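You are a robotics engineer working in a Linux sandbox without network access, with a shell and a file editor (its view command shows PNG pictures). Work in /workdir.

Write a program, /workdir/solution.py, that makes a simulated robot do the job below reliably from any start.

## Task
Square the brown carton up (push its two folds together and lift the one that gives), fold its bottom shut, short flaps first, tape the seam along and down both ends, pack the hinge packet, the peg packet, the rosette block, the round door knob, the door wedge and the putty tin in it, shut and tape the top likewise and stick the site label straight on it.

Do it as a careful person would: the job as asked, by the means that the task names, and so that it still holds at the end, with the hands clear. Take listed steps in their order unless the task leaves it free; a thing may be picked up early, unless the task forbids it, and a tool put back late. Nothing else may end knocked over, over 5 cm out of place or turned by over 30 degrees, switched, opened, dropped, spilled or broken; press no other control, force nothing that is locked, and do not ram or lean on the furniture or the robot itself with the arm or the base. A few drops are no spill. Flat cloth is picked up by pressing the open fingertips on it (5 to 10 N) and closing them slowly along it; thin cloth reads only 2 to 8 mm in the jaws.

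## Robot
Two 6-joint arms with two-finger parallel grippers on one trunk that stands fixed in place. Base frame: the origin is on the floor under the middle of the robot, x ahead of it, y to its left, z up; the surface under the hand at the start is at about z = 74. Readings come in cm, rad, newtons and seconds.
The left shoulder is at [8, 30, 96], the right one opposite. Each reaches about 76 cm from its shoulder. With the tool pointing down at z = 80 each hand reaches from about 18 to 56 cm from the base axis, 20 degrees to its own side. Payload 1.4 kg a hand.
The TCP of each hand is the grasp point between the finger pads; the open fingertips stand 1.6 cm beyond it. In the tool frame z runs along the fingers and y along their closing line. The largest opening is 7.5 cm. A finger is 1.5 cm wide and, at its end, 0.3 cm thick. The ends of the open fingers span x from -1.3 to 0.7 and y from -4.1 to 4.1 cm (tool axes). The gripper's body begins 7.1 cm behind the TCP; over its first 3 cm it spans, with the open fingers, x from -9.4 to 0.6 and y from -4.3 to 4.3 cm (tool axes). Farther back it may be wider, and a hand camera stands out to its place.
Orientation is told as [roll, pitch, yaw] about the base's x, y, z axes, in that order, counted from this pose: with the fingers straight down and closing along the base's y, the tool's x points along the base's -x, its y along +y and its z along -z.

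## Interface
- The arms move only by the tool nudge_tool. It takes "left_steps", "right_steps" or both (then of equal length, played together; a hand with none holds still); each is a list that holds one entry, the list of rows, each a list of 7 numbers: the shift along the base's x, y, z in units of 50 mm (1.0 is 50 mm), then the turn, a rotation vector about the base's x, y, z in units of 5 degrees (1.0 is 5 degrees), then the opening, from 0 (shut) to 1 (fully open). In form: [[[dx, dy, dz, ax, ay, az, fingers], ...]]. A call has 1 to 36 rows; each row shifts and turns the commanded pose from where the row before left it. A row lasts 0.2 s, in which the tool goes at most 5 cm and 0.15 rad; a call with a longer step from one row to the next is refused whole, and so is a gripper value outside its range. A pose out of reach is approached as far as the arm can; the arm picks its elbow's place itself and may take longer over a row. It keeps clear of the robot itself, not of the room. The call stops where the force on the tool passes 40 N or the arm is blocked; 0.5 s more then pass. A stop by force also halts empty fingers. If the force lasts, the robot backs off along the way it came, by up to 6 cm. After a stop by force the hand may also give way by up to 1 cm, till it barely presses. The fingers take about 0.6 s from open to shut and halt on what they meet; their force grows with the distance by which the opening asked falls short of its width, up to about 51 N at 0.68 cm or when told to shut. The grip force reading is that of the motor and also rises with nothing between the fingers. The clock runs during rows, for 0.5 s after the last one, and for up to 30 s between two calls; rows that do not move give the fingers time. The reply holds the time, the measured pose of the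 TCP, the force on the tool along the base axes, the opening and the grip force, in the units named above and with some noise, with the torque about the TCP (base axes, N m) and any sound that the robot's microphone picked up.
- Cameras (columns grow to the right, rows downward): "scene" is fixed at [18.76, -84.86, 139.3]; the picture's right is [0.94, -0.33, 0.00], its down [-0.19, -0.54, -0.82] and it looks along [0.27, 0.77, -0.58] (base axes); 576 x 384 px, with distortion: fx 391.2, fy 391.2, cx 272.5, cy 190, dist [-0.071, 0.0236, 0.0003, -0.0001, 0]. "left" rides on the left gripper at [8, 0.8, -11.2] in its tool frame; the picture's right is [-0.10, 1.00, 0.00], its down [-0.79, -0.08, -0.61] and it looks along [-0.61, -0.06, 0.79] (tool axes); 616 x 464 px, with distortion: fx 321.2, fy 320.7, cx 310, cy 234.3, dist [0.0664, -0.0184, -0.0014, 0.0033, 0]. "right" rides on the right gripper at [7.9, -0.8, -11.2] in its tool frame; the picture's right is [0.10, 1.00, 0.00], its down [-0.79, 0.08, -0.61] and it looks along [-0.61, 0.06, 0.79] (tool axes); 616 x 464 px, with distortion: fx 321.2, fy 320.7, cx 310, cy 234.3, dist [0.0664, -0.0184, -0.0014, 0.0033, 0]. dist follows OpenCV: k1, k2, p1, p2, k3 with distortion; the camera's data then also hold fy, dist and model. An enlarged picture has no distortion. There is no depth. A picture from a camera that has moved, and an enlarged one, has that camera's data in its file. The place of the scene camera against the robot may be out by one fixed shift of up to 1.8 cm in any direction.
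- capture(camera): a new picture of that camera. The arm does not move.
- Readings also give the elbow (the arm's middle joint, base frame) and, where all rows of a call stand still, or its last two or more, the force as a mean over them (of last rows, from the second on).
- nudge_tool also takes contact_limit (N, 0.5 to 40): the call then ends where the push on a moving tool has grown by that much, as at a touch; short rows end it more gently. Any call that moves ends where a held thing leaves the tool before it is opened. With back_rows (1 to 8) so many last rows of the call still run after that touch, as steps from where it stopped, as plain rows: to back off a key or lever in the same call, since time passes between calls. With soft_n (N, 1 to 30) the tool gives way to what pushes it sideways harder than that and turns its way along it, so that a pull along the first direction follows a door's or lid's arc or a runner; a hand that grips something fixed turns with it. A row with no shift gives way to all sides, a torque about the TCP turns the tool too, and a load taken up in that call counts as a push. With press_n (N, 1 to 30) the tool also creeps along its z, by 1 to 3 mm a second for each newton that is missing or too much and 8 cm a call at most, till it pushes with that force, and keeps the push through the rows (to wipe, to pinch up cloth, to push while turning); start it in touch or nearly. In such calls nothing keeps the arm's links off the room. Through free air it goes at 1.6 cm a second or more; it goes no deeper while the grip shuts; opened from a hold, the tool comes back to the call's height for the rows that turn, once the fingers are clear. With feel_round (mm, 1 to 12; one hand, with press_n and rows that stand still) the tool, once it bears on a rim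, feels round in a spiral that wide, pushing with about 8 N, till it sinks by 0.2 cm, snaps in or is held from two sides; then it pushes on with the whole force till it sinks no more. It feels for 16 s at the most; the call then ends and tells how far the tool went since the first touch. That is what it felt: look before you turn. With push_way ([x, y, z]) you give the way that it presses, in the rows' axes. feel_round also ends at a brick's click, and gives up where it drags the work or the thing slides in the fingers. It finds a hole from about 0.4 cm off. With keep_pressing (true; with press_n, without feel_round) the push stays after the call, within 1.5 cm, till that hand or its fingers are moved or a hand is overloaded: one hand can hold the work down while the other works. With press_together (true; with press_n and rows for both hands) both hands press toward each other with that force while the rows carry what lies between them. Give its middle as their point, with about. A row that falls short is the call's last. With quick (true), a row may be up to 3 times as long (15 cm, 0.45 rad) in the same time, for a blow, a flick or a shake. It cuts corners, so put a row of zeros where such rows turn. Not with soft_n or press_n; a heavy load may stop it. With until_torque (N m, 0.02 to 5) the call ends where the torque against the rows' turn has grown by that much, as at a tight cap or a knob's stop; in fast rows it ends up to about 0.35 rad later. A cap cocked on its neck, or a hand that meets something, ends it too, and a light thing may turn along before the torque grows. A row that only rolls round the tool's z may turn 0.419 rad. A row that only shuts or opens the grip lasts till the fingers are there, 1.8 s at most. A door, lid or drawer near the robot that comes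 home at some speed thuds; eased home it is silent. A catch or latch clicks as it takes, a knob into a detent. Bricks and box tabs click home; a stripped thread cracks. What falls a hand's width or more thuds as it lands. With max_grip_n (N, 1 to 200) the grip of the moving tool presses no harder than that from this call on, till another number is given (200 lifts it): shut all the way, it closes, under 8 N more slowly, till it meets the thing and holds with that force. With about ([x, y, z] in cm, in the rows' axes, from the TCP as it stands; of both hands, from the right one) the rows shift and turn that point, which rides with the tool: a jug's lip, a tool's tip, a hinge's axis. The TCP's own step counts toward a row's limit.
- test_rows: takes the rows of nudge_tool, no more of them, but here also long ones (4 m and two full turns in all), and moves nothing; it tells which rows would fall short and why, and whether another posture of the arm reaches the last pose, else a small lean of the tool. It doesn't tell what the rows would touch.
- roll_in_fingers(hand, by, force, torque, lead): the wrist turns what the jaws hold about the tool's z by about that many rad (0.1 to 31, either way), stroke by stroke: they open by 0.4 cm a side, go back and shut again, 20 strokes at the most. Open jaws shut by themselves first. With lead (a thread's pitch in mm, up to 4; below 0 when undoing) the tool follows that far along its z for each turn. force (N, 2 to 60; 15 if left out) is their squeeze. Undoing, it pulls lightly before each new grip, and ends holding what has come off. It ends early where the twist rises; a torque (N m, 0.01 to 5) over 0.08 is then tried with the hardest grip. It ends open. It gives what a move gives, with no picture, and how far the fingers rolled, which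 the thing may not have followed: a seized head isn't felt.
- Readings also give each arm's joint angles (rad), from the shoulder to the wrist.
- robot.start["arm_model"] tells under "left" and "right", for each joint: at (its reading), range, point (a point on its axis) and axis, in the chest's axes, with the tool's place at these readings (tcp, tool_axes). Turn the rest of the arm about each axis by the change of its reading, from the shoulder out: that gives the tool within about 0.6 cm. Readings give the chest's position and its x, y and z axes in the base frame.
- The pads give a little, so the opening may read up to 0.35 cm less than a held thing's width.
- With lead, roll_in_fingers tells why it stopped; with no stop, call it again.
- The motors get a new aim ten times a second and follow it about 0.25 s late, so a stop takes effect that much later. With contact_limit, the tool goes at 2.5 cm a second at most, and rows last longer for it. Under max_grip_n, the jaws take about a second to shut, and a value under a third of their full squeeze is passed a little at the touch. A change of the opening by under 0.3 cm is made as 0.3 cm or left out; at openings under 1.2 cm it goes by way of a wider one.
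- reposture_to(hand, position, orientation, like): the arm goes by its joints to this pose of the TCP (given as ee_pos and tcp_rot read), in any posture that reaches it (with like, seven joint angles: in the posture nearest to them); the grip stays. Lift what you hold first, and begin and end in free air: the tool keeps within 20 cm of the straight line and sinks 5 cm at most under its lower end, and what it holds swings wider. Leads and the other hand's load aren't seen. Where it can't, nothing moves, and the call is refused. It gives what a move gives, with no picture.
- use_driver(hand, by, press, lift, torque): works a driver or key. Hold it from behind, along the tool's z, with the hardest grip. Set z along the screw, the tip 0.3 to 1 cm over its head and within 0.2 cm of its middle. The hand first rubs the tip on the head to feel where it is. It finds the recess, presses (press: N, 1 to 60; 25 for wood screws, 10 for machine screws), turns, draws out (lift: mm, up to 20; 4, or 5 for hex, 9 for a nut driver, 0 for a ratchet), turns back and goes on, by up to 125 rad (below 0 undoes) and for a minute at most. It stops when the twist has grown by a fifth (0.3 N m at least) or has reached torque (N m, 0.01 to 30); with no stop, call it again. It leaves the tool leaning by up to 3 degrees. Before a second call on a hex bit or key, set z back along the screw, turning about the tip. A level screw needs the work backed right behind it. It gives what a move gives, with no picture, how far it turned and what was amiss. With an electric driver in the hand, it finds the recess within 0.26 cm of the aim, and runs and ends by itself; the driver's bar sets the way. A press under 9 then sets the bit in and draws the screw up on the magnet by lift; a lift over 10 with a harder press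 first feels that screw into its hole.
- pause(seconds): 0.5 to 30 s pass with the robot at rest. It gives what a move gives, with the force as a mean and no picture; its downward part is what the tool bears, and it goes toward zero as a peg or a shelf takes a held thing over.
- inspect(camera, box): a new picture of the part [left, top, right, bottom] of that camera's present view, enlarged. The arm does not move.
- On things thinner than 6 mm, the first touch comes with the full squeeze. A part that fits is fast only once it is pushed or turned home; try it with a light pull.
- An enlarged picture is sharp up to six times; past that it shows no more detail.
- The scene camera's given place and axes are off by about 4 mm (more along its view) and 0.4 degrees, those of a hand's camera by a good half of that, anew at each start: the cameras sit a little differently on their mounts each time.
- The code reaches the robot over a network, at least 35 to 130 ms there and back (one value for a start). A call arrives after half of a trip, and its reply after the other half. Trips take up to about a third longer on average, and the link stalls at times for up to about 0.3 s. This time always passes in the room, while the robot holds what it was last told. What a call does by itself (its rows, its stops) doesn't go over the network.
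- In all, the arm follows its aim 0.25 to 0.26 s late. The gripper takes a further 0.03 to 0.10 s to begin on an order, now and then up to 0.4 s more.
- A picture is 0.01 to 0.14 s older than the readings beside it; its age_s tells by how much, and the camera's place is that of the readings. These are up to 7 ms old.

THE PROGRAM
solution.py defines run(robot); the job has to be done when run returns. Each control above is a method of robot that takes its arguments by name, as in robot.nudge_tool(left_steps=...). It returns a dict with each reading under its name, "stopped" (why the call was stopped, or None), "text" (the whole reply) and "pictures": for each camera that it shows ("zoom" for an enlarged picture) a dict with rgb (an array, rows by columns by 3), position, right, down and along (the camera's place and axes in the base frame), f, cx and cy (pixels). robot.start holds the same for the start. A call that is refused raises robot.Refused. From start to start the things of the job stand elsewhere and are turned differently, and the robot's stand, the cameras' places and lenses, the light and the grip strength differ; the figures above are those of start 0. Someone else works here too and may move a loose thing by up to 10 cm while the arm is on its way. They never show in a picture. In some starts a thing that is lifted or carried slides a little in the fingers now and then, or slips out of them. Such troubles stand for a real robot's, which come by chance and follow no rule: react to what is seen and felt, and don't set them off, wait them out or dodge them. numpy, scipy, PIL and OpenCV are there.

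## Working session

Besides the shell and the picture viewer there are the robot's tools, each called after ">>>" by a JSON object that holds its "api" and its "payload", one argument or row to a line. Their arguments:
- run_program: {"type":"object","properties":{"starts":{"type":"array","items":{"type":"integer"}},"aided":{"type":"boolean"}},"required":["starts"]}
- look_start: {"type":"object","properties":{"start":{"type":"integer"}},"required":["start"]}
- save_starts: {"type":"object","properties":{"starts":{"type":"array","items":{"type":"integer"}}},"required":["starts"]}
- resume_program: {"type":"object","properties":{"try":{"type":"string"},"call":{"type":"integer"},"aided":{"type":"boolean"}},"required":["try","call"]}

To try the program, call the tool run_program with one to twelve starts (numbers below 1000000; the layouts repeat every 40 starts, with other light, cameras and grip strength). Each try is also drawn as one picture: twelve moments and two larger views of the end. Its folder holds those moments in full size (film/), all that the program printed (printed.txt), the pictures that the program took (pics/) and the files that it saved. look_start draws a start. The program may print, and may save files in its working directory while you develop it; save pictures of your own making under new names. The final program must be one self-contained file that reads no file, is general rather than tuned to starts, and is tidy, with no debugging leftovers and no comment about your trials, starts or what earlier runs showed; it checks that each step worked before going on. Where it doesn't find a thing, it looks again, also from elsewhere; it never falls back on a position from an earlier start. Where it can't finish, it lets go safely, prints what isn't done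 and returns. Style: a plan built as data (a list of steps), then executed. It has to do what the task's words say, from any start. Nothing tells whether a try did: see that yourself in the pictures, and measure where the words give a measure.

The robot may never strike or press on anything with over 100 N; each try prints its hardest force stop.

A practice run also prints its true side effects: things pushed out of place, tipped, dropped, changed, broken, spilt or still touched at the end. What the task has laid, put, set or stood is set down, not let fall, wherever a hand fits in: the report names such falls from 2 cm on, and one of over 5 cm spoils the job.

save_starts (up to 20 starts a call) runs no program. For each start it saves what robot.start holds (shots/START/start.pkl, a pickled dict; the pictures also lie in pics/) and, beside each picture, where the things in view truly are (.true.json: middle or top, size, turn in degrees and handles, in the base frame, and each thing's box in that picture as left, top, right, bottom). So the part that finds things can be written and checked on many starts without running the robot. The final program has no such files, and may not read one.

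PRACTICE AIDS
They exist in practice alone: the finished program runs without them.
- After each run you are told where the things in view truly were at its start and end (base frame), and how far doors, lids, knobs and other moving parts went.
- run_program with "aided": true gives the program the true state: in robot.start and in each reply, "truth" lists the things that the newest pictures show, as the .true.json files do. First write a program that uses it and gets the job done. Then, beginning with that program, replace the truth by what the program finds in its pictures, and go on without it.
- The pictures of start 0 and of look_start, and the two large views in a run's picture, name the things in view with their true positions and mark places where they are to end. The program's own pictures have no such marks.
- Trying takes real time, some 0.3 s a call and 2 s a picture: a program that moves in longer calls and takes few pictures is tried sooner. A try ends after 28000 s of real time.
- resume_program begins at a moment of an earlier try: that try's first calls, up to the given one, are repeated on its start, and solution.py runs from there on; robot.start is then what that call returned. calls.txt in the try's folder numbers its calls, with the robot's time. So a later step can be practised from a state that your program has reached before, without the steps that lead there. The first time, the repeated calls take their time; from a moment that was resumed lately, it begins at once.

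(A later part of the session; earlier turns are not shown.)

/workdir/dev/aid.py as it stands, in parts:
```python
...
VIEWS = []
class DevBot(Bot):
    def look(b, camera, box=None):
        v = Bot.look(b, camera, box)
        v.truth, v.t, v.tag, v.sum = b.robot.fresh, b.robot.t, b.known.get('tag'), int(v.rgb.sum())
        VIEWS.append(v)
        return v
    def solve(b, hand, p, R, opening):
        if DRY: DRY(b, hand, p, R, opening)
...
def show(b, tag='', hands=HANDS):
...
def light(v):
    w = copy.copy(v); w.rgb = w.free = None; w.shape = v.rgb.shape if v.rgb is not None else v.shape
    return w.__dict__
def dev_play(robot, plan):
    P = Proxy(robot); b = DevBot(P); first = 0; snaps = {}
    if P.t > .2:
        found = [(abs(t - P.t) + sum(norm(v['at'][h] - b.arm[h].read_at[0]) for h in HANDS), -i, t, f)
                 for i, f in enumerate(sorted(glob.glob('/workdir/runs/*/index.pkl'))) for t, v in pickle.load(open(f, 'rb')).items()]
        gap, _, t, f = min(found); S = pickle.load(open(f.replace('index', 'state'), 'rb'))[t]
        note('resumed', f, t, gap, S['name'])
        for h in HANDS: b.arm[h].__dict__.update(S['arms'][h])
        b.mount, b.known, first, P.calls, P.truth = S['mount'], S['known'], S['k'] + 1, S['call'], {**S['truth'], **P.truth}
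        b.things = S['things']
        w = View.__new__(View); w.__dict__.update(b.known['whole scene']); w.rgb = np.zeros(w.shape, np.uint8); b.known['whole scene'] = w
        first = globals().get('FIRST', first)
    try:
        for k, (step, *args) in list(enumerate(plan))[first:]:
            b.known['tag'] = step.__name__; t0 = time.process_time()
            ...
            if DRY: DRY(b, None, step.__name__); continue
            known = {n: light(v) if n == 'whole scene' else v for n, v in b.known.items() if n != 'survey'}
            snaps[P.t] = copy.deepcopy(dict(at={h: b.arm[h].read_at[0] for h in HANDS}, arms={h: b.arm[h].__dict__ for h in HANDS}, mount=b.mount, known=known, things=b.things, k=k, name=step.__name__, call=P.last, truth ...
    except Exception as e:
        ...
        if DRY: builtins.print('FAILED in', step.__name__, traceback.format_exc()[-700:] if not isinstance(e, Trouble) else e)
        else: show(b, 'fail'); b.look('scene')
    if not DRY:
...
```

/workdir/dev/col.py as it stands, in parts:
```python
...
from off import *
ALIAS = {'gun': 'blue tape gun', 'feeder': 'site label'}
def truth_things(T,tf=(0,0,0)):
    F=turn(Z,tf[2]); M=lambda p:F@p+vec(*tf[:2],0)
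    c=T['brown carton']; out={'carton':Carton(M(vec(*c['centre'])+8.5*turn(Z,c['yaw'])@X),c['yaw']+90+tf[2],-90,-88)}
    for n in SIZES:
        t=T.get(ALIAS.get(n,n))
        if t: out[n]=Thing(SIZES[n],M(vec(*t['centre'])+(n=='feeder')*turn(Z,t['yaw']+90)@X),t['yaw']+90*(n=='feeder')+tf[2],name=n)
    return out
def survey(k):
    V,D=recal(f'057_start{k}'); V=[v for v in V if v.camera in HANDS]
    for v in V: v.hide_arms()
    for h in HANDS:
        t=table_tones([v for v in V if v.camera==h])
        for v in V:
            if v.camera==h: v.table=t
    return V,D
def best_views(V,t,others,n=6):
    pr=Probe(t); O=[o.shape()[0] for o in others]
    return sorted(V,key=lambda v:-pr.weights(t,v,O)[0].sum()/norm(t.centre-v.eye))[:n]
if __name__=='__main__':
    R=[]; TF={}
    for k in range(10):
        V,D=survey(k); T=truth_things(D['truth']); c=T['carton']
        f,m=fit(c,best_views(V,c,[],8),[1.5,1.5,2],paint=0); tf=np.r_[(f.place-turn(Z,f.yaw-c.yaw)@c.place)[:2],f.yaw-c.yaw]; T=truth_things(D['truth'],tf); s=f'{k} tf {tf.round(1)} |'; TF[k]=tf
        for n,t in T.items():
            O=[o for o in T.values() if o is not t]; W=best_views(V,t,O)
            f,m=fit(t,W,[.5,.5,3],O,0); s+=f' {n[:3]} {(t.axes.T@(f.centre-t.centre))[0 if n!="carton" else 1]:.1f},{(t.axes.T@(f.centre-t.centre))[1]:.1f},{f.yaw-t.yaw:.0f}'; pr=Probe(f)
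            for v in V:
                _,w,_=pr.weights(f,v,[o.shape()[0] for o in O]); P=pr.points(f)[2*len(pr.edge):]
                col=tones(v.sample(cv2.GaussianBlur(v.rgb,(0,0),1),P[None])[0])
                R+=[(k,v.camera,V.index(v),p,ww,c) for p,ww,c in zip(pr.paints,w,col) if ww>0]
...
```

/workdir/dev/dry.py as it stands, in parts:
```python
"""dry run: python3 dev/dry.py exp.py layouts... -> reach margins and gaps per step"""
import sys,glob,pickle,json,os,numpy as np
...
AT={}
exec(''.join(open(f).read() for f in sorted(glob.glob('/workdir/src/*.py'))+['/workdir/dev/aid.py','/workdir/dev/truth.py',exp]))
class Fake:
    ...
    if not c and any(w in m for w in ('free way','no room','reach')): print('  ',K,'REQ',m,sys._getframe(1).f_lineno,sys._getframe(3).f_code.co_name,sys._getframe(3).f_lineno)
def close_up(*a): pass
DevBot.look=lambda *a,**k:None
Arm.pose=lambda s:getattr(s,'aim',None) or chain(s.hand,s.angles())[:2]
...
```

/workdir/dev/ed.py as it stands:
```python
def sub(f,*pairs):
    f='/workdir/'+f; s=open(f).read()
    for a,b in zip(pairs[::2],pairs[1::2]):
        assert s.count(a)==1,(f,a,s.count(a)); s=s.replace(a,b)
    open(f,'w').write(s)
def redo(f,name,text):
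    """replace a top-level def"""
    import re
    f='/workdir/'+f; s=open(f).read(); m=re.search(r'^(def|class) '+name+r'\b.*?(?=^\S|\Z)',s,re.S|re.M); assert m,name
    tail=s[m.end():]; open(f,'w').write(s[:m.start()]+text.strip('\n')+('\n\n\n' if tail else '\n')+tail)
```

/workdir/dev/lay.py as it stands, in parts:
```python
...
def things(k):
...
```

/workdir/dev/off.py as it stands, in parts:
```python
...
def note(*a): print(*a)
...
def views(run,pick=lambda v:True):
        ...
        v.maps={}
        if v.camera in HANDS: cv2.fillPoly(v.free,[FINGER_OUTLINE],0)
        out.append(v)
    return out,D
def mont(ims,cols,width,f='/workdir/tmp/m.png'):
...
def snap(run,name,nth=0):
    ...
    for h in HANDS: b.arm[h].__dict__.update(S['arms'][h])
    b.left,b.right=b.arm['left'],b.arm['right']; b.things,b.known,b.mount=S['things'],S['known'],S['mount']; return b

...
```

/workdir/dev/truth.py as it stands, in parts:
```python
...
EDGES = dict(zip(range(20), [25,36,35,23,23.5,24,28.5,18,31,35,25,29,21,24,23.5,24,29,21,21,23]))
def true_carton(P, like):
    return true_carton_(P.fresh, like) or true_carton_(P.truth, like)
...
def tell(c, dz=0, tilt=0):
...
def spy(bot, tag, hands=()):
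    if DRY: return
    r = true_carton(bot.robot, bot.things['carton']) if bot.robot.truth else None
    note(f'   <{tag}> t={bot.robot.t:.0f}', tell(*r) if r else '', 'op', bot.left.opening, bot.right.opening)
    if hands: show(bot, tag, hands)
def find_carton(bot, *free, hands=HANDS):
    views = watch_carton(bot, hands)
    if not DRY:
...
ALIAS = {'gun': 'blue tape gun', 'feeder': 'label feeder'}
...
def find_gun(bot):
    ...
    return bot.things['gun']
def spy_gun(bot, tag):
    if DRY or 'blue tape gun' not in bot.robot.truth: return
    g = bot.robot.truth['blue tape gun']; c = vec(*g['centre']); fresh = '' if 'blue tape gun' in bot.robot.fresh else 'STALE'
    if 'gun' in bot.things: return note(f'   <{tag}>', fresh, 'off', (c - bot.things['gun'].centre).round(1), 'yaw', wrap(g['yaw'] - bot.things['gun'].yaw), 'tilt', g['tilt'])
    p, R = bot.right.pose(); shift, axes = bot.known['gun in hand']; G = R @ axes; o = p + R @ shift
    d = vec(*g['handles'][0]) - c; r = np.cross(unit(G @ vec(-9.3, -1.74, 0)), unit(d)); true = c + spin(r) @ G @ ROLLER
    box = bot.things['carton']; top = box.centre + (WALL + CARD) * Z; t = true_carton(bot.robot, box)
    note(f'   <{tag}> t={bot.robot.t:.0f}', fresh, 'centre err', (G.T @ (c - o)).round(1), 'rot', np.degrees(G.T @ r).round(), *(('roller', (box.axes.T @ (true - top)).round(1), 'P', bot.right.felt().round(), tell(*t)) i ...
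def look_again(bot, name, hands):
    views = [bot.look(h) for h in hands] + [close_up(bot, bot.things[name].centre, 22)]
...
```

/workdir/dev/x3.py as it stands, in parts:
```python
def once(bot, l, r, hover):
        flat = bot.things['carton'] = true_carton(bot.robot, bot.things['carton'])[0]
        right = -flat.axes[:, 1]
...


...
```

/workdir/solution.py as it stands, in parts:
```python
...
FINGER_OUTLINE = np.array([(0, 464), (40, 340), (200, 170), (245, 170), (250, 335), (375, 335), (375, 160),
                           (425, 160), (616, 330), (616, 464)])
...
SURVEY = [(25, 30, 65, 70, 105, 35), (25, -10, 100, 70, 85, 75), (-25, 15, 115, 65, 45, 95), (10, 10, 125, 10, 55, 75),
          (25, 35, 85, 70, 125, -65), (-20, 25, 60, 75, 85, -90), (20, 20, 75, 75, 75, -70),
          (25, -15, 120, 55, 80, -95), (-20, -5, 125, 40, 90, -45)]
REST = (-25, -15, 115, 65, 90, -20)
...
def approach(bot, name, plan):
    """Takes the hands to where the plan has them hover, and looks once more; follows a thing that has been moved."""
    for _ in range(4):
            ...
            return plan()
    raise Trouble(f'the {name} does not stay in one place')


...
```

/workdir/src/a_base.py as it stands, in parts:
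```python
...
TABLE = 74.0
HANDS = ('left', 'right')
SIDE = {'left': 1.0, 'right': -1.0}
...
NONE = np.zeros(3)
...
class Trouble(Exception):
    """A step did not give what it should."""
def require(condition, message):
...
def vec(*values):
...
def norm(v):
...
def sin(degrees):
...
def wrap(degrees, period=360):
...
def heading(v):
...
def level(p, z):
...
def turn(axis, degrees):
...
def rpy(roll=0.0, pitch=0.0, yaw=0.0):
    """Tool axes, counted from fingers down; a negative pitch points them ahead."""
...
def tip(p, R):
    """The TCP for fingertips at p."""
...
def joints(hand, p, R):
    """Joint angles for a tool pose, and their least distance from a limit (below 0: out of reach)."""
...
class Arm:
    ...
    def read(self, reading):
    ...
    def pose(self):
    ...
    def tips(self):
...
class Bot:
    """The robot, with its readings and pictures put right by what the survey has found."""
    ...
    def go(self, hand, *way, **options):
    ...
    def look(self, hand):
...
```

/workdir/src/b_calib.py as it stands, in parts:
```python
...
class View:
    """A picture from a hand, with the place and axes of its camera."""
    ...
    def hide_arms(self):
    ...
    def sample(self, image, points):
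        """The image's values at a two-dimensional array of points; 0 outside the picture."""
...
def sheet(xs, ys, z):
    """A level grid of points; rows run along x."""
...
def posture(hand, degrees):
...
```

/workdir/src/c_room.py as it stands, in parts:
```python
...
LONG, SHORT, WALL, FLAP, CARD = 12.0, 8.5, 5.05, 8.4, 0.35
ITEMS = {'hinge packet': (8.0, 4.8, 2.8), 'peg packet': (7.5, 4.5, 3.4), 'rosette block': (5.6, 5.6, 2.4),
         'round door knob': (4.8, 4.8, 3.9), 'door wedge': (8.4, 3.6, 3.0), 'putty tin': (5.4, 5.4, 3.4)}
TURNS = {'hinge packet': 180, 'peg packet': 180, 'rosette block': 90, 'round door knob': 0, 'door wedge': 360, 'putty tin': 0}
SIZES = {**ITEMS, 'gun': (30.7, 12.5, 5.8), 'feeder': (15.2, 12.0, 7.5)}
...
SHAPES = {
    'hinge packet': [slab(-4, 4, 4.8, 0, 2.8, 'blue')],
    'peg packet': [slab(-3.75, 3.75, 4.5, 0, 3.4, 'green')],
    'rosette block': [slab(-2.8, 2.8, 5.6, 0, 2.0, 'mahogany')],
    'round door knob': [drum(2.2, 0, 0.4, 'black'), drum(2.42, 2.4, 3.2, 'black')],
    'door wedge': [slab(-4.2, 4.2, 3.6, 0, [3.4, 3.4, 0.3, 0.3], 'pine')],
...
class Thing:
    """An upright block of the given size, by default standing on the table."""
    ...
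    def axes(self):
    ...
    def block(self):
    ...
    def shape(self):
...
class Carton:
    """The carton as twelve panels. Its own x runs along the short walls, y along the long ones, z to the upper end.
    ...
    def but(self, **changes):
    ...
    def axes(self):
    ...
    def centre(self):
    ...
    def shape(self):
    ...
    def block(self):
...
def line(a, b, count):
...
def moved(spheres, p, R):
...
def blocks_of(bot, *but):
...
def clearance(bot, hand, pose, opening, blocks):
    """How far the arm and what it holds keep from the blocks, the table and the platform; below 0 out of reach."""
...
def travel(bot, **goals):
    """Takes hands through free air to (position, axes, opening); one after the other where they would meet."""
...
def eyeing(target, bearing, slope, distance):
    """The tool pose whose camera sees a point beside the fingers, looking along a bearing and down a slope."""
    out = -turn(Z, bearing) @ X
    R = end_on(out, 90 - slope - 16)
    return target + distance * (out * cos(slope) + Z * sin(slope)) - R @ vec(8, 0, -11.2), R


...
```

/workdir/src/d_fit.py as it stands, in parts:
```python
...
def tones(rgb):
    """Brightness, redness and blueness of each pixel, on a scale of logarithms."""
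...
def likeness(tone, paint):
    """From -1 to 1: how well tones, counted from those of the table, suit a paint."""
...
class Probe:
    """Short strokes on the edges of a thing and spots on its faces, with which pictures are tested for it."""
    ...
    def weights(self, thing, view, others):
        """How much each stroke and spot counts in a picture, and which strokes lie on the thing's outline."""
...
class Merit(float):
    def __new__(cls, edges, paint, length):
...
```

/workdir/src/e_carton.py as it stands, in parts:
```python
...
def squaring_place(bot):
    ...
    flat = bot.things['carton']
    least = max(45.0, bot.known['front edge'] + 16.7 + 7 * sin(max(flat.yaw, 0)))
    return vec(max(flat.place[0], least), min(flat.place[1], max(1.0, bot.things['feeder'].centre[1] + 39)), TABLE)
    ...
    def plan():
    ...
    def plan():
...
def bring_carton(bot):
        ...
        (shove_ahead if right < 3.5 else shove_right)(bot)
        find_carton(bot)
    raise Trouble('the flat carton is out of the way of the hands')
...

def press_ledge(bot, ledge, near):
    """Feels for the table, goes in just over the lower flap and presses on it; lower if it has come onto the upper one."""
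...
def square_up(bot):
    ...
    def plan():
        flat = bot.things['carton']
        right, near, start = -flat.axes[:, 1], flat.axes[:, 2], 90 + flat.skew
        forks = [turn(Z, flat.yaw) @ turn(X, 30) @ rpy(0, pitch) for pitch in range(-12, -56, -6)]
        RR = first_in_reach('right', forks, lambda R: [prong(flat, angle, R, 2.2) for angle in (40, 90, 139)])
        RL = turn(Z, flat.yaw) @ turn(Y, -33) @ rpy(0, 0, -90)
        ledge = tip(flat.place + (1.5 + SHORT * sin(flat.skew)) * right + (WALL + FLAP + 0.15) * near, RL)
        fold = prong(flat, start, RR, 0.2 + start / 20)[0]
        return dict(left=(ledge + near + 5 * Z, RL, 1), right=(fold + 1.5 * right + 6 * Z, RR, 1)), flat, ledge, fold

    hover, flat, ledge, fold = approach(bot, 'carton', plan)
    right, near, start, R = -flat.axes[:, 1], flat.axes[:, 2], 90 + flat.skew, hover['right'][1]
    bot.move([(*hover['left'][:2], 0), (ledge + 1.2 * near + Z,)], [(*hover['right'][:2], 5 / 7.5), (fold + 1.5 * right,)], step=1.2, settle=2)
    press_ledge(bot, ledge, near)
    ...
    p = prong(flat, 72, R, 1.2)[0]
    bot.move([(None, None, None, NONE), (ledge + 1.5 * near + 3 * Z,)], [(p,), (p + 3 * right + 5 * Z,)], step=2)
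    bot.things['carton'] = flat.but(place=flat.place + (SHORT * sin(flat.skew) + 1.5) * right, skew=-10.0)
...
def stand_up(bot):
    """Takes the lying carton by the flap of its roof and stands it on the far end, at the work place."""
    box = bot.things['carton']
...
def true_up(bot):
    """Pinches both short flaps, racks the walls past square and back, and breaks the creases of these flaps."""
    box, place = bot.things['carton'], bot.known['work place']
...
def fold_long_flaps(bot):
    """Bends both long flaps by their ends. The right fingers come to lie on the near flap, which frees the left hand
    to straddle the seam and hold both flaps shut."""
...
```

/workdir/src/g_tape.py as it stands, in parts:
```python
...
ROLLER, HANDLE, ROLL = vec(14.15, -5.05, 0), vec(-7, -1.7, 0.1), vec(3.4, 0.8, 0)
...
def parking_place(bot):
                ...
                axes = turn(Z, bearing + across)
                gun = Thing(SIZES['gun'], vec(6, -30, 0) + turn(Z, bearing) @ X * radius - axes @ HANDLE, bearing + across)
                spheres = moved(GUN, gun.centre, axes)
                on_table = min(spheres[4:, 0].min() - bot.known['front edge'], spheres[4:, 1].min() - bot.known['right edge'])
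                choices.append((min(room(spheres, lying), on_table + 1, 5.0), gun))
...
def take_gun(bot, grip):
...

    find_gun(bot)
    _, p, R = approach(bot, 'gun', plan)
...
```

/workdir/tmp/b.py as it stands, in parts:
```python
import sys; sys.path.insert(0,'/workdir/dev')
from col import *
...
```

View /workdir/tmp/m.png

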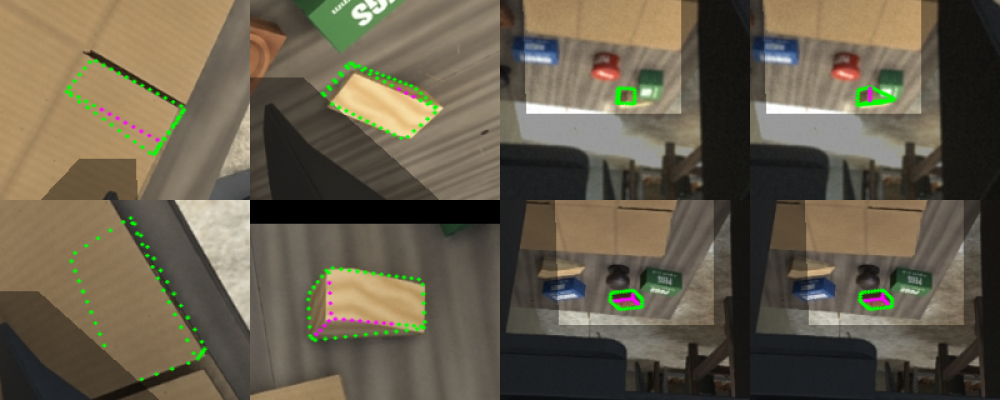

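```bash
cd /workdir && cat > src/d_see.py <<'E'


# ---------------------------------------------------------------- finding the things

CELL = 0.4
AHEAD, ACROSS = np.arange(12, 80, CELL), np.arange(-76, 76, CELL)
BENDS = {'skew': vec(15, 0, 0, 0, 0), 'short flaps': vec(0, 20, 20, 0, 0), 'long flaps': vec(0, 0, 0, 15, 15)}


def table_tones(views):
    """The tones of the table in one camera's pictures: of all that lies on it, it is the plainest."""
    grid = sheet(line(40, 66, 27), line(-45, 60, 100), TABLE)
    seen = np.vstack([tones(view.sample(view.rgb, grid))[view.sample(view.free, grid) > 250] for view in views])
    middle = np.median(seen[seen[:, 1] - seen[:, 2] < np.median(seen[:, 1] - seen[:, 2])], 0)
    for _ in range(3):
        middle = np.median(seen[norm(seen[:, 1:] - middle[1:]) < 0.07], 0)
    return middle


def best_fit(guesses, views, spread, others):
    """The best fit from several first guesses, each in the pictures that show it best; none may lie in another thing."""
    faces, best = [other.shape()[0] for other in others], (guesses[0], -1.0)
    for guess in guesses:
        probe = Probe(guess)
        ranked = sorted(views, key=lambda view: -probe.weights(guess, view, faces)[0].sum() / norm(guess.centre - view.eye))
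        thing, merit = fit(guess, ranked[:5], spread, others)
        if merit > best[1] and all(other.block().distance(level(thing.centre, TABLE + 0.3)) > 0 for other in others):
            best = thing, merit
    return best


class Survey:
    """Pictures of the whole table, merged into views from above."""

    def __init__(self, views):
        self.views, self.tops = views, {}

    def from_above(self, height):
        """The tones that most pictures agree on at a height, on a level grid; not a number where none shows it."""
        if height not in self.tops:
            grid, layers = sheet(AHEAD, ACROSS, TABLE + height), []
            for view in self.views:
                shown = (norm(grid - view.eye) < 3 * (view.eye[2] - TABLE - height)) & (view.sample(view.free, grid) > 250)
                layers.append(np.where(shown[..., None], tones(view.sample(view.rgb, grid)) - view.table, np.nan))
            self.tops[height] = np.ma.median(np.ma.masked_invalid(layers), 0).filled(np.nan)
        return self.tops[height]

    def edges(self):
        """How near the table comes to the robot, and how far it goes to the right and to the left."""
        def onset(strip, count):
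            return np.argmax(np.convolve(strip, [1] * 8 + [-1] * 8, 'same')[:count])

        bare = np.nan_to_num(likeness(self.from_above(0), 'table'), nan=-1) > 0
        front = np.mean([AHEAD[onset(bare[:, np.abs(ACROSS - y) < 10].mean(1), 75)] for y in (-35, 35)])
        strip = bare[(AHEAD > front + 2) & (AHEAD < 70)].mean(0)
        return front, ACROSS[onset(strip, 85)], ACROSS[-1 - onset(strip[::-1], 70)]

    def patches(self, height, paint, size, allowed):
        """The middles of the patches that best suit a paint, the best one first."""
        like = np.nan_to_num(likeness(self.from_above(height), paint), nan=-1).astype(np.float32)
        like, grid = cv2.GaussianBlur(like, (0, 0), size / 3 / CELL) - 3 * ~allowed, sheet(AHEAD, ACROSS, TABLE)
        for _ in range(4):
            middle = grid[np.unravel_index(like.argmax(), like.shape)]
            like[norm(grid - middle) < size + 2] = -9
            yield middle

    def guesses(self, name, allowed):
        """For each likely place of a thing, the ways in which it may lie there."""
        if name == 'carton':
            return ([Carton(p, 8, -90, -88)] for p in self.patches(0, 'card', 22, allowed))
        if name == 'gun':
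            return ([Thing(SIZES[name], p - turn(Z, yaw) @ ROLL, yaw, name=name) for yaw in range(0, 360, 90)]
                    for p in self.patches(4, 'orange', 9, allowed))
        if name == 'feeder':
            return ([Thing(SIZES[name], p, yaw, name=name) for yaw in (-20, 15)]
                    for p in self.patches(7.5, 'white', 8, allowed & (ACROSS < -15) & (AHEAD < 70)[:, None]))
        return ([Thing(SIZES[name], p, yaw, name=name) for yaw in range(0, TURNS[name], 90) or [0]]
                for p in self.patches(2.3, SHAPES[name][0][2][0], 4, allowed))

    def seek(self, name, others, edges):
        """Finds a thing anywhere on the table by its paint; returns it with the merit of its fit."""
        grid, (front, right, left) = sheet(AHEAD, ACROSS, TABLE), edges
        x, y = grid[..., 0], grid[..., 1]
        allowed = np.all([x > front, x < 77, y > right, y < left] + [other.block().distance(grid) > 0.5 for other in others], 0)
        fits = []
        for guesses in self.guesses(name, allowed):
            fits.append(best_fit(guesses, self.views, [2, 2, 25 * bool(TURNS.get(name, 1))], others))
            if fits[-1][1] > 0.1:
                break
        return max(fits, key=lambda found: found[1])


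def others_than(bot, name):
    return [thing for other, thing in bot.things.items() if other != name]


def look_round(bot, hands, shift):
    """New pictures of the whole table, from those postures of the survey, shifted a little, that are free."""
    views = []
    for degrees in SURVEY:
        poses = {h: posture(h, np.add(degrees, [shift, 0, -abs(shift), 0, 0, 0])) for h in hands}
        poses = {h: (*pose, 1) for h, pose in poses.items() if clearance(bot, h, pose, 7.5, blocks_of(bot)) > 3}
        if poses:
            travel(bot, **poses)
            views += [bot.look(h) for h in poses]
    travel(bot, **{h: (*posture(h, REST), 1) for h in hands})
    return views


def take_stock(bot):
    """Finds the edges of the table and all things of the job."""
    survey = Survey(bot.known.pop('survey'))
    edges = bot.known['edges'] = survey.edges()
    bot.known['work place'] = vec(np.clip(edges[0] + 9, 39, 45), 0, TABLE)
    for name in ('carton', 'gun', 'feeder', *ITEMS):
        for shift in (0, -12, 10):
            survey = Survey(survey.views + look_round(bot, HANDS, shift)) if shift else survey
            thing, merit = survey.seek(name, others_than(bot, name), edges)
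            seen(bot, name, thing, merit)
            if merit > 0:
                break
        require(merit > 0, f'the {name} is not found')
        bot.things[name] = thing


def refit(bot, name, views, bends=()):
    """Looks for a thing where it is expected and, since it may have been moved, round about. True if it is there."""
    thing, others = bot.things[name], others_than(bot, name)
    give = sum((BENDS[bend] for bend in bends), vec(1, 4, 4, 4, 4) * (thing.skew > -80)) if name == 'carton' else []
    turns = bool(TURNS.get(name, 1))
    fits = [best_fit([thing], views, np.r_[shift, shift, angle * turns, give], others) for shift, angle in ((1.5, 6), (5, 16))]
    thing, merit = max(fits, key=lambda found: found[1])
    seen(bot, name, thing, merit, views)
    if merit > 0:
        bot.things[name] = thing
    return merit > 0


def watch(bot, name, hands, aside):
    """Takes the hands to where their cameras see a thing well, and takes a picture with each."""
    thing, blocks, goals = bot.things[name], blocks_of(bot), {}
    target = level(thing.centre, min(thing.centre[2], 85))
    for h in hands:
        if name == 'carton':
            bearing, slope, distance = -55 * SIDE[h], 38, 47
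        else:
            bearing, slope, distance = heading(target - vec(6, 30 * SIDE[h], 0)), 60, 36
        options = [(eyeing(target, bearing + aside + 15 * i, slope + 10 * j, distance + 6 * k), i * i + j * j + k * k)
                   for i in range(-2, 3) for j in range(-2, 3) for k in (-1, 0, 1, 2)]
        options.sort(key=lambda option: option[1] + 200 * max(0, 0.1 - joints(h, *option[0])[1]))
        goals[h] = (*max(options[:30], key=lambda option: min(3, clearance(bot, h, option[0], 7.5, blocks)))[0], 1)
    travel(bot, **goals)
    return [bot.look(h) for h in hands]


def find(bot, name, *bends, hands=HANDS):
    """Finds a thing anew: from where it is best seen, then from other sides, then all over the table."""
    views = []
    for aside in (0, 25, -25):
        views += watch(bot, name, hands, aside)
        if refit(bot, name, views, bends):
            return bot.things[name]
    require(name != 'carton', 'the carton is not where and as it should be')
    thing, merit = Survey(look_round(bot, hands, 0)).seek(name, others_than(bot, name), bot.known['edges'])
    require(merit > 0, f'the {name} is not found')
    bot.things[name] = thing
    return thing


def approach(bot, name, plan):
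    """Takes the hands to where the plan has them hover, and looks once more; follows a thing that has been moved."""
    for _ in range(4):
        before, hover = bot.things[name], plan()[0]
        travel(bot, **hover)
        if not refit(bot, name, [bot.look(h) for h in hover]):
            find(bot, name, hands=list(hover))
            travel(bot, **plan()[0])
        after = bot.things[name]
        if norm(after.centre - before.centre) < 1.5 and abs(wrap(after.yaw - before.yaw, TURNS.get(name, 360) or 1)) < 12:
            return plan()
    raise Trouble(f'the {name} does not stay in one place')
E
cat > tmp/e.py <<'E'
import sys,re; sys.path.insert(0,'/workdir/dev')
from ed import *
for f in ('e_carton','f_turn','g_tape'):
    p=f'/workdir/src/{f}.py'; s=open(p).read()
    s=s.replace("find_carton(bot","find(bot, 'carton'").replace("find_gun(bot)","find(bot, 'gun', hands=['right'])")
    s=s.replace("bot.known['front edge']","bot.known['edges'][0]").replace("bot.known['right edge']","bot.known['edges'][1]")
    open(p,'w').write(s)
sub('src/g_tape.py',"axes @ HANDLE, bearing + across)","axes @ HANDLE, bearing + across, name='gun')")
sub('src/c_room.py',"90 - slope - 16","90 - slope - 20")
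redo('src/e_carton.py','press_ledge','''
def press_ledge(bot, flat, ledge):
    """Feels for the table, goes in just over the lower flap till it meets the upper one, presses down and leans back."""
    near = flat.axes[:, 2]

    def stage(lean, out, z, push=NONE):
        return *heel(flat, level(ledge + out * near, z), lean), 0, push

    bot.go('left', stage(18, 1.5, TABLE), stage(18, 1.5, TABLE, -3 * Z), step=0.4, rest=1)
    table = TABLE + bot.left.pose()[0][2] - bot.left.aim[0][2]
    bot.go('left', stage(18, 1.5, table + 0.8), stage(18, 1.0, table + 0.65), step=0.5, settle=2)
    bot.go('left', stage(18, -0.5, table + 0.65), step=0.5, settle=1)
    show(bot, f'ledge {table - TABLE:.2f}', ['left'])
    bot.go('left', stage(18, -0.5, table + 0.35, -5 * Z), stage(33, -0.5, table + 0.35, -9 * Z - 1.5 * near), step=0.3, turn_step=0.07)
    show(bot, 'pressed', ['left'])
''')
sub('src/e_carton.py','def press_ledge','''def heel(flat, point, lean):
    """The pose at which the shut left fingers, leaning toward the robot, have the foremost corner of their tips at a point."""
    R = turn(Z, flat.yaw) @ turn(Y, -lean) @ rpy(0, 0, -90)
    return tip(point + 0.3 * R[:, 1] * np.sign(R[:, 1] @ flat.axes[:, 2]) * HEEL, R), R


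def press_ledge''')
E
python3 tmp/e.py
```

```text
(no output)
```

```bash
cd /workdir && cat > tmp/e.py <<'E'
import sys,re; sys.path.insert(0,'/workdir/dev')
from ed import *
redo('src/e_carton.py','heel','''
def on_ledge(flat, lean, out, z):
    """The pose of the shut left fingers at the ledge where the lower long flap of the flat carton stands out."""
    R = turn(Z, flat.yaw) @ turn(Y, -lean) @ rpy(0, 0, -90)
    p = flat.place - (1.5 + SHORT * sin(flat.skew)) * flat.axes[:, 1] + (WALL + FLAP + 0.15 + out) * flat.axes[:, 2]
    return tip(level(p, z), R), R
''')
redo('src/e_carton.py','press_ledge','''
def press_ledge(bot, flat):
    """Feels for the table, goes in just over the lower flap till it meets the upper one, presses down and leans back."""
    def stage(lean, out, z, push=NONE):
        return *on_ledge(flat, lean, out, z), 0, push

    bot.go('left', stage(18, 1.3, TABLE), stage(18, 1.3, TABLE, -3 * Z), step=0.4, rest=1)
    table = bot.left.tips()[2]
    bot.go('left', stage(18, 1.3, table + 0.8), stage(18, 0.9, table + 0.7), step=0.5, settle=2)
    bot.go('left', stage(18, -0.7, table + 0.7), step=0.5, settle=1)
    note('ledge', table - TABLE, bot.left.tips()[2] - table)
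    bot.go('left', stage(18, -0.7, table + 0.35, -5 * Z), step=0.3)
    note('pressed', bot.left.tips()[2] - table)
    bot.go('left', stage(33, -0.8, table + 0.4, -10 * Z - 2 * flat.axes[:, 2]), turn_step=0.07)
    note('leaned', bot.left.tips()[2] - table)
''')
sub('src/e_carton.py','''        RL = turn(Z, flat.yaw) @ turn(Y, -33) @ rpy(0, 0, -90)
        ledge = tip(flat.place + (1.5 + SHORT * sin(flat.skew)) * right + (WALL + FLAP + 0.15) * near, RL)
''','',"right, near, start = -flat.axes[:, 1], flat.axes[:, 2], 90 + flat.skew\n","right, start = -flat.axes[:, 1], 90 + flat.skew\n",
"dict(left=(ledge + near + 5 * Z, RL, 1), right=(fold + 1.5 * right + 6 * Z, RR, 1)), flat, ledge, fold","dict(left=(*on_ledge(flat, 18, 1.3, TABLE + 6), 1), right=(fold + 1.5 * right + 6 * Z, RR, 1)), flat, fold",
"hover, flat, ledge, fold =","hover, flat, fold =",
"right, near, start, R = -flat.axes[:, 1], flat.axes[:, 2], 90","right, start, R = -flat.axes[:, 1], 90",
"(ledge + 1.2 * near + Z,)]","on_ledge(flat, 18, 1.3, TABLE + 1)]",
"press_ledge(bot, ledge, near)","press_ledge(bot, flat)","(ledge + 1.5 * near + 3 * Z,)]","on_ledge(flat, 33, 1.5, TABLE + 3.5)]")
s=open('dev/truth.py').read()
s=s[:s.index('EDGES =')]+s[s.index('def true_carton(P'):s.index('def find_carton')]+'''ALIAS = {'gun': 'blue tape gun', 'feeder': 'site label'}
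def true_thing(T, name):
    t = T.get(ALIAS.get(name, name))
    if not t: return None
    p = vec(*t['centre'])
    if name == 'feeder': return Thing(SIZES[name], p + turn(Z, t['yaw'] + 90) @ X, t['yaw'] + 90, name=name)
    return Thing(SIZES[name], p, t['yaw'], t['foot_top_z'][0], name=name)
def to_robot(bot, t):
    tf = bot.known.get('tf', NONE); F = turn(Z, tf[2])
    if isinstance(t, Carton): return t.but(place=F @ t.place + vec(*tf[:2], 0), yaw=t.yaw + tf[2])
    return Thing(t.size, F @ t.centre + vec(*tf[:2], 0), t.yaw + tf[2], t.foot, t.name)
def seen(bot, name, thing, merit, views=()):
    for v in views: v.expect, v.found, v.name = bot.things[name], thing, name
    s, P = '', bot.robot
    if name == 'carton':
        r = true_carton(P, thing) if P.truth else None
        if not r and 'brown carton' in P.truth and not views:
            c = P.truth['brown carton']; r = Carton(vec(*c['centre']) + 8.5 * turn(Z, c['yaw']) @ X, c['yaw'] + 90, -90, -88), 0, 0
        if r and 'tf' not in bot.known:
            d = wrap(thing.yaw - r[0].yaw); bot.known['tf'] = np.r_[(thing.place - turn(Z, d) @ r[0].place)[:2], d]; note('tf', bot.known['tf'], 'edges', np.round(bot.known['edges']))
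        if r:
            t = to_robot(bot, r[0]); s = f' | err {(thing.place - t.place)[:2].round(1)} {wrap(thing.yaw - t.yaw):.0f} sk {thing.skew - t.skew:.0f} fl {(thing.upper - t.upper).round().astype(int)} lo {t.lower.round().astype(int)}' + (f' DZ={r[1]:.1f} TILT={r[2]:.0f}' if abs(r[1]) > .3 or r[2] > 2.5 else '')
        return note(f'   seen {tell(thing).split(" lo=")[0]} m={merit:.2f}{getattr(merit, "parts", "")}{s}')
    t = true_thing(P.truth, name)
    if t:
        t = to_robot(bot, t); e = thing.centre - t.centre; a = wrap(thing.yaw - t.yaw, TURNS.get(name, 360) or 1e-3); s = f' | err {e[:2].round(1)} {a:.0f}'
        if not views and norm(e) < 1 and abs(a) < 5 and merit > 0.03: return
    elif not views and merit > 0.03: return
    note(f'   seen {name} {thing.centre[:2].round(1)} {thing.yaw:.0f} m={merit:.2f}{getattr(merit, "parts", "")}{s}')
'''+s[s.index('def spy_gun'):s.index('def look_again')]
s=s.replace("r = true_carton(bot.robot, bot.things['carton']) if bot.robot.truth else None\n    note(f'   <{tag}> t={bot.robot.t:.0f}', tell(*r) if r","r = true_carton(bot.robot, bot.things['carton']) if bot.robot.truth else None\n    note(f'   <{tag}> t={bot.robot.t:.0f}', tell(to_robot(bot, r[0]), *r[1:]) if r")
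s=s.replace("c = vec(*g['centre']); fresh","tf = bot.known['tf']; M = lambda p: turn(Z, tf[2]) @ vec(*p) + vec(*tf[:2], 0); c = M(g['centre']); fresh").replace("d = vec(*g['handles'][0]) - c","d = M(g['handles'][0]) - c").replace("wrap(g['yaw'] - bot","wrap(g['yaw'] + tf[2] - bot").replace("tell(*t))","tell(to_robot(bot, t[0]), *t[1:]))")
open('dev/truth.py','w').write(s)
sub('dev/aid.py',"def look(b, camera, box=None):\n        v = Bot.look(b, camera, box)","def look(b, camera):\n        v = Bot.look(b, camera)",
"w.rgb = w.free = None;","w.rgb = w.free = w.maps = None;",
"b.mount, b.known, first, P.calls, P.truth = S['mount'], S['known']","b.known, first, P.calls, P.truth = S['known']",
"        w = View.__new__(View); w.__dict__.update(b.known['whole scene']); w.rgb = np.zeros(w.shape, np.uint8); b.known['whole scene'] = w\n","",
"{n: light(v) if n == 'whole scene' else v for n, v","{n: v for n, v","mount=b.mount, ","","b.look('scene')","P.capture(camera='scene')",
"        VIEWS.append(v)\n","        VIEWS.append(v)\n        for old in VIEWS[22:-8]: old.maps = {}\n")
sub('dev/off.py',"b.things,b.known,b.mount=S['things'],S['known'],S['mount']","b.things,b.known=S['things'],S['known']",
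"cv2.fillPoly(v.free,[FINGER_OUTLINE],0)\n","cv2.fillPoly(v.free,[FINGER_OUTLINE],0)\n        if hasattr(v,'table'): v.hide_arms()\n")
sub('dev/dry.py',"def close_up(*a): pass\n",'''def refit(*a): return True
def take_stock(bot):
    T=bot.robot.truth; c=T['brown carton']
    bot.things['carton']=Carton(vec(*c['centre'])+8.5*turn(Z,c['yaw'])@X,c['yaw']+90,-90,-88)
    for n in SIZES:
        t=true_thing(T,n)
        if t: bot.things[n]=t
    e=[25,36,35,23,23.5,24,28.5,18,31,35,25,29,21,24,23.5,24,29,21,21,23][K]; r={5:-51,2:-53,7:-50,9:-50}.get(K,-58)
    bot.known['edges']=(e,r,r+124); bot.known['work place']=vec(np.clip(e+9,39,45),0,TABLE)
''')
E
python3 tmp/e.py; cat > dev/x2.py <<'E'
def run(robot): dev_play(robot, [(calibrate,), (take_stock,), (park_gun,), (bring_carton,), (square_up,), (stand_up,), (true_up,), (fold_short_flaps, 153, 3), (fold_long_flaps,), (tape_seam,), (turn_round,), (hold_down,), (tape_seam,), (lay_over,), (stand_up,), (fold_short_flaps, 155, 30), (fold_long_flaps,), (tape_seam,), (turn_round,), (hold_down,), (tape_seam,), (return_gun,)])
E
python3 dev/dry.py dev/x2.py 0 1 2 3 2>&1 | cut -c1-200; dev/b.sh dev/x2.py
```

```text
  0 stand_up: margin 0.02 l [29.  5. 91.] q=[ 56.   7. 174. -78.  94. -73.] Ltravel:15<stand_up
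  1 fold_long_flaps: margin 0.01 l [42.  9. 96.] q=[  8.  47.  70.  87.  11. -63.] Lfold_long_flaps:32
  2 bring_carton: hinge packet 0.2 l [52. 32. 76.] Lshove_right:16
  2 square_up: arms 0.5 Lsquare_up:22
  3 stand_up: margin 0.02 l [31. 14. 91.] q=[ 17. -24. 173. -31.  47. -84.] Ltravel:15<stand_up
  3 tape_seam: margin 0.02 r [ 51. -46.  92.] q=[-25.  54.  39.  87.  90.  85.] Ltravel:15<lay_gun
  3 tape_seam: margin 0.02 r [ 51. -46.  92.] q=[-25.  54.  39.  87.  90.  85.] Ltravel:15<lay_gun
t 605
```

>>> {"api": "run_program", "payload": {
  "starts": [0,1,7],
  "aided": true
}}

```text
start 0: the program ran to its end; ended at 456 s after 212 calls; force stops 0; side effects: site tape gun is still touched; picture: runs/076_start0/film.png
truly, at the start (base frame, cm): brown carton middle [43.5, 4.0, 74.2], turned -90.0 degrees; hinge packet middle [35.1, 28.1, 75.4], turned -179.0 degrees; brown carton inside top [39.0, 4.0, 82.8], turned -90.0 degrees; peg packet middle [32.9, 41.0, 75.7], turned -21.0 degrees; rosette block middle [62.6, 12.4, 75.2], turned -23.0 degrees; round door knob middle [46.6, 30.4, 75.9], turned 103.0 degrees; door wedge middle [59.4, 23.2, 75.5], turned -88.0 degrees; putty tin middle [63.4, 35.5, 75.7], turned -34.0 degrees; site label middle [42.0, -50.0, 81.5], turned -90.0 degrees; brown carton back bottom flap middle [34.1, -13.0, 75.2], turned to 0.0 degrees (shut 90.0, open 0.0); brown carton front bottom flap middle [34.1, 4.0, 74.2], turned to 0.0 degrees (shut 90.0, open 0.0); brown carton left bottom flap middle [34.5, 7.5, 74.9], turned to 0.0 degrees (shut 90.0, open 0.0); brown carton right bottom flap middle [34.5, -16.5, 74.5], turned to -0.0 degrees (shut 90.0, open 0.0); brown carton back wall middle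 [43.5, -13.0, 75.2], turned to 178.0 degrees (shut 90.0, open 0.0); brown carton left wall middle [43.5, 7.5, 74.9], turned to 2.0 degrees (shut 90.0, open 0.0); brown carton right wall middle [43.5, -16.5, 74.5], turned to 2.0 degrees (shut 90.0, open 0.0)
truly, at the end (base frame, cm): brown carton middle [50.7, -5.7, 87.6], turned 94.0 degrees; hinge packet middle [35.1, 28.1, 75.4], turned -179.0 degrees; brown carton inside top [42.0, -6.2, 92.1], turned 94.0 degrees; peg packet middle [32.9, 41.0, 75.7], turned -21.0 degrees; rosette block middle [63.6, 12.6, 75.2], turned -16.0 degrees; putty tin middle [63.4, 35.5, 75.7], turned -34.0 degrees; site label middle [42.0, -50.0, 81.5], turned -90.0 degrees; blue tape gun middle [40.4, 4.6, 103.3], turned 76.0 degrees; brown carton right bottom flap middle [41.4, 1.8, 91.9], turned to 95.5 degrees (shut 90.0, open 0.0); brown carton back bottom flap middle [37.6, -6.2, 92.7], turned to 90.3 degrees (shut 90.0, open 0.0); brown carton front bottom flap middle [46.4, -5.9, 92.7], turned to 90.6 degrees (shut 90.0, open 0.0); brown carton right wall middle [41.2, 6.1, 87.6], turned to 88.9 degrees (shut 90.0, open 0.0); brown carton back wall middle [33.3, -6.5, 87.6], turned to 91.1 degrees (shut 90.0, open 0.0); brown carton left bottom flap middle [42.6, -14.0, 91.8], turned to 97.2 degrees (shut 90.0, open 0.0); brown carton right top flap middle [41.2, 6.1, 78.7], turned to -0.0 degrees (shut 90.0, open 0.0); brown carton left wall middle [42.8, -18.2, 87.6], turned to 88.9 degrees (shut 90.0, open 0.0)
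truly, parts that move: brown carton back bottom flap turns from 90 (shut) to 0 (open) degrees: 0 at the start, -1.7 to 90.3 on the way, 90.3 at the end; brown carton front bottom flap turns from 90 (shut) to 0 (open) degrees: 0 at the start, -1.3 to 90.7 on the way, 90.6 at the end; brown carton left bottom flap turns from 90 (shut) to 0 (open) degrees: 0 at the start, 0 to 163.9 on the way, 97.2 at the end; brown carton right bottom flap turns from 90 (shut) to 0 (open) degrees: -0 at the start, -0.8 to 164 on the way, 95.5 at the end; brown carton back wall turns from 90 (shut) to 0 (open) degrees: 178 at the start, 45 to 178 on the way, 91.1 at the end; brown carton left wall turns from 90 (shut) to 0 (open) degrees: 2 at the start, 2 to 129.8 on the way, 88.9 at the end; brown carton right wall turns from 90 (shut) to 0 (open) degrees: 2 at the start, 2 to 135 on the way, 88.9 at the end; brown carton back top flap turns from 90 (shut) to 0 (open) degrees: 0 at the start, 0 to 0 on the way, 0 at the end

start 1: the program ran to its end; ended at 337 s after 145 calls; force stops 0; side effects: site tape gun is still touched; picture: runs/076_start1/film.png
truly, at the start (base frame, cm): brown carton middle [51.4, 7.5, 74.2], turned -82.0 degrees; hinge packet middle [55.8, 35.1, 75.4], turned 174.0 degrees; brown carton inside top [47.0, 6.9, 82.8], turned -82.0 degrees; peg packet middle [41.8, 29.2, 75.7], turned 12.0 degrees; rosette block middle [58.8, 25.9, 75.2], turned -161.0 degrees; round door knob middle [71.4, 27.9, 75.9], turned -109.0 degrees; door wedge middle [66.3, 39.3, 75.5], turned -24.0 degrees; putty tin middle [47.2, 49.9, 75.7], turned 116.0 degrees; site label middle [51.7, -48.6, 81.5], turned -111.0 degrees; brown carton front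 bottom flap middle [42.1, 6.2, 74.2], turned to 0.0 degrees (shut 90.0, open 0.0); brown carton back bottom flap middle [44.5, -10.6, 75.2], turned to 0.0 degrees (shut 90.0, open 0.0); brown carton left bottom flap middle [42.0, 9.8, 74.9], turned to 0.0 degrees (shut 90.0, open 0.0); brown carton right bottom flap middle [45.4, -14.0, 74.5], turned to -0.0 degrees (shut 90.0, open 0.0); brown carton back wall middle [53.8, -9.3, 75.2], turned to 178.0 degrees (shut 90.0, open 0.0); brown carton left wall middle [50.9, 11.0, 74.9], turned to 2.0 degrees (shut 90.0, open 0.0); brown carton front top flap middle [60.7, 8.8, 74.2], turned to 0.0 degrees (shut 90.0, open 0.0)
truly, at the end (base frame, cm): brown carton middle [32.3, -4.4, 87.2], turned -91.0 degrees; hinge packet middle [55.8, 35.1, 75.4], turned 174.0 degrees; peg packet middle [41.8, 29.2, 75.7], turned 12.0 degrees; rosette block middle [58.8, 27.0, 75.2], turned -170.0 degrees; round door knob middle [71.4, 27.9, 75.9], turned -109.0 degrees; door wedge middle [66.3, 39.3, 75.5], turned -24.0 degrees; putty tin middle [47.2, 49.9, 75.7], turned 116.0 degrees; site label middle [51.7, -48.6, 81.5], turned -111.0 degrees; blue tape gun middle [40.8, 4.1, 104.0], turned 73.0 degrees; brown carton left bottom flap middle [40.8, 3.0, 91.7], turned to 95.9 degrees (shut 90.0, open 0.0); brown carton front bottom flap middle [36.4, -4.5, 92.3], turned to 90.4 degrees (shut 90.0, open 0.0); brown carton back bottom flap middle [45.1, -5.4, 92.6], turned to 90.3 degrees (shut 90.0, open 0.0); brown carton left wall middle [41.2, 7.3, 87.4], turned to 87.7 degrees (shut 90.0, open 0.0); brown carton right bottom flap middle [40.8, -12.8, 91.7], turned to 95.8 degrees (shut 90.0, open 0.0); brown carton back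 wall middle [49.6, -5.5, 87.7], turned to 92.3 degrees (shut 90.0, open 0.0); brown carton right wall middle [40.6, -17.1, 87.4], turned to 87.7 degrees (shut 90.0, open 0.0)
truly, parts that move: brown carton front bottom flap turns from 90 (shut) to 0 (open) degrees: 0 at the start, -0.1 to 90.4 on the way, 90.4 at the end; brown carton back bottom flap turns from 90 (shut) to 0 (open) degrees: 0 at the start, -1.9 to 90.4 on the way, 90.3 at the end; brown carton left bottom flap turns from 90 (shut) to 0 (open) degrees: 0 at the start, 0 to 164 on the way, 95.9 at the end; brown carton right bottom flap turns from 90 (shut) to 0 (open) degrees: -0 at the start, -0.8 to 164.1 on the way, 95.8 at the end; brown carton back wall turns from 90 (shut) to 0 (open) degrees: 178 at the start, 45 to 178 on the way, 92.3 at the end; brown carton left wall turns from 90 (shut) to 0 (open) degrees: 2 at the start, 2 to 131.1 on the way, 87.7 at the end; brown carton front top flap turns from 90 (shut) to 0 (open) degrees: 0 at the start, 0 to 1.6 on the way, 1.6 at the end; brown carton left top flap turns from 90 (shut) to 0 (open) degrees: 0 at the start, -1.2 to 1.2 on the way, -1.1 at the end

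start 7: the program ran to its end; ended at 174 s after 90 calls; force stops 0; side effects: none; picture: runs/076_start7/film.png
truly, at the start (base frame, cm): brown carton middle [38.5, 24.0, 74.2], turned -90.0 degrees; hinge packet middle [50.3, 41.2, 75.4], turned 5.0 degrees; brown carton inside top [34.0, 24.0, 82.8], turned -90.0 degrees; peg packet middle [27.4, 49.8, 75.7], turned -84.0 degrees; rosette block middle [57.2, 30.5, 75.2], turned 14.0 degrees; round door knob middle [58.5, 55.0, 75.9], turned -109.0 degrees; door wedge middle [28.2, 61.7, 75.5], turned 146.0 degrees; putty tin middle [37.0, 43.8, 75.7], turned 153.0 degrees; site label middle [37.0, -30.0, 81.5], turned -90.0 degrees; brown carton back bottom flap middle [29.1, 7.0, 75.2], turned to 0.0 degrees (shut 90.0, open 0.0); brown carton back wall middle [38.5, 7.0, 75.2], turned to 178.0 degrees (shut 90.0, open 0.0); brown carton left bottom flap middle [29.5, 27.5, 74.9], turned to 0.0 degrees (shut 90.0, open 0.0); blue tape gun middle [40.9, -15.3, 76.9], turned 5.0 degrees; brown carton left wall middle [38.5, 27.5, 74.9], turned to 2.0 degrees (shut 90.0, open 0.0); brown carton back top flap middle [47.9, 7.0, 75.2], turned to 0.0 degrees (shut 90.0, open 0.0); brown carton front bottom flap middle [29.1, 24.0, 74.2], turned to 0.0 degrees (shut 90.0, open 0.0)
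truly, at the end (base frame, cm): brown carton middle [41.8, 19.8, 74.2], turned -84.0 degrees; hinge packet middle [50.3, 41.2, 75.4], turned 5.0 degrees; brown carton inside top [37.3, 19.4, 82.9], turned -84.0 degrees; peg packet middle [27.4, 49.8, 75.7], turned -84.0 degrees; rosette block middle [57.4, 30.5, 75.2], turned 11.0 degrees; round door knob middle [58.5, 55.0, 75.9], turned -109.0 degrees; door wedge middle [28.2, 61.7, 75.5], turned 146.0 degrees; putty tin middle [37.0, 43.8, 75.7], turned 153.0 degrees; site label middle [37.0, -30.0, 81.5], turned -90.0 degrees; brown carton left bottom flap middle [32.5, 22.4, 74.9], turned to 0.0 degrees (shut 90.0, open 0.0); brown carton back bottom flap middle [34.1, 2.0, 75.1], turned to 0.5 degrees (shut 90.0, open 0.0); brown carton front bottom flap middle [32.4, 18.9, 74.2], turned to 0.0 degrees (shut 90.0, open 0.0); brown carton left wall middle [41.4, 23.3, 74.9], turned to 2.0 degrees (shut 90.0, open 0.0); brown carton back wall middle [43.5, 2.9, 75.2], turned to 178.0 degrees (shut 90.0, open 0.0); label feeder middle [39.6, -30.0, 77.7], turned -90.0 degrees; brown carton left top flap middle [50.3, 24.2, 74.9], turned to 0.0 degrees (shut 90.0, open 0.0)
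truly, parts that move: brown carton back bottom flap turns from 90 (shut) to 0 (open) degrees: 0 at the start, 0 to 0.5 on the way, 0.5 at the end; brown carton back wall turns from 90 (shut) to 0 (open) degrees: 178 at the start, 178 to 178 on the way, 178 at the end; brown carton left bottom flap turns from 90 (shut) to 0 (open) degrees: 0 at the start, 0 to 0 on the way, 0 at the end; brown carton left wall turns from 90 (shut) to 0 (open) degrees: 2 at the start, 2 to 2 on the way, 2 at the end; brown carton back top flap turns from 90 (shut) to 0 (open) degrees: 0 at the start, 0 to 0 on the way, 0 at the end; brown carton front bottom flap turns from 90 (shut) to 0 (open) degrees: 0 at the start, 0 to 0 on the way, 0 at the end; brown carton left top flap turns from 90 (shut) to 0 (open) degrees: 0 at the start, 0 to 0 on the way, 0 at the end; brown carton front top flap turns from 90 (shut) to 0 (open) degrees: 0 at the start, 0 to 0 on the way, 0 at the end
```

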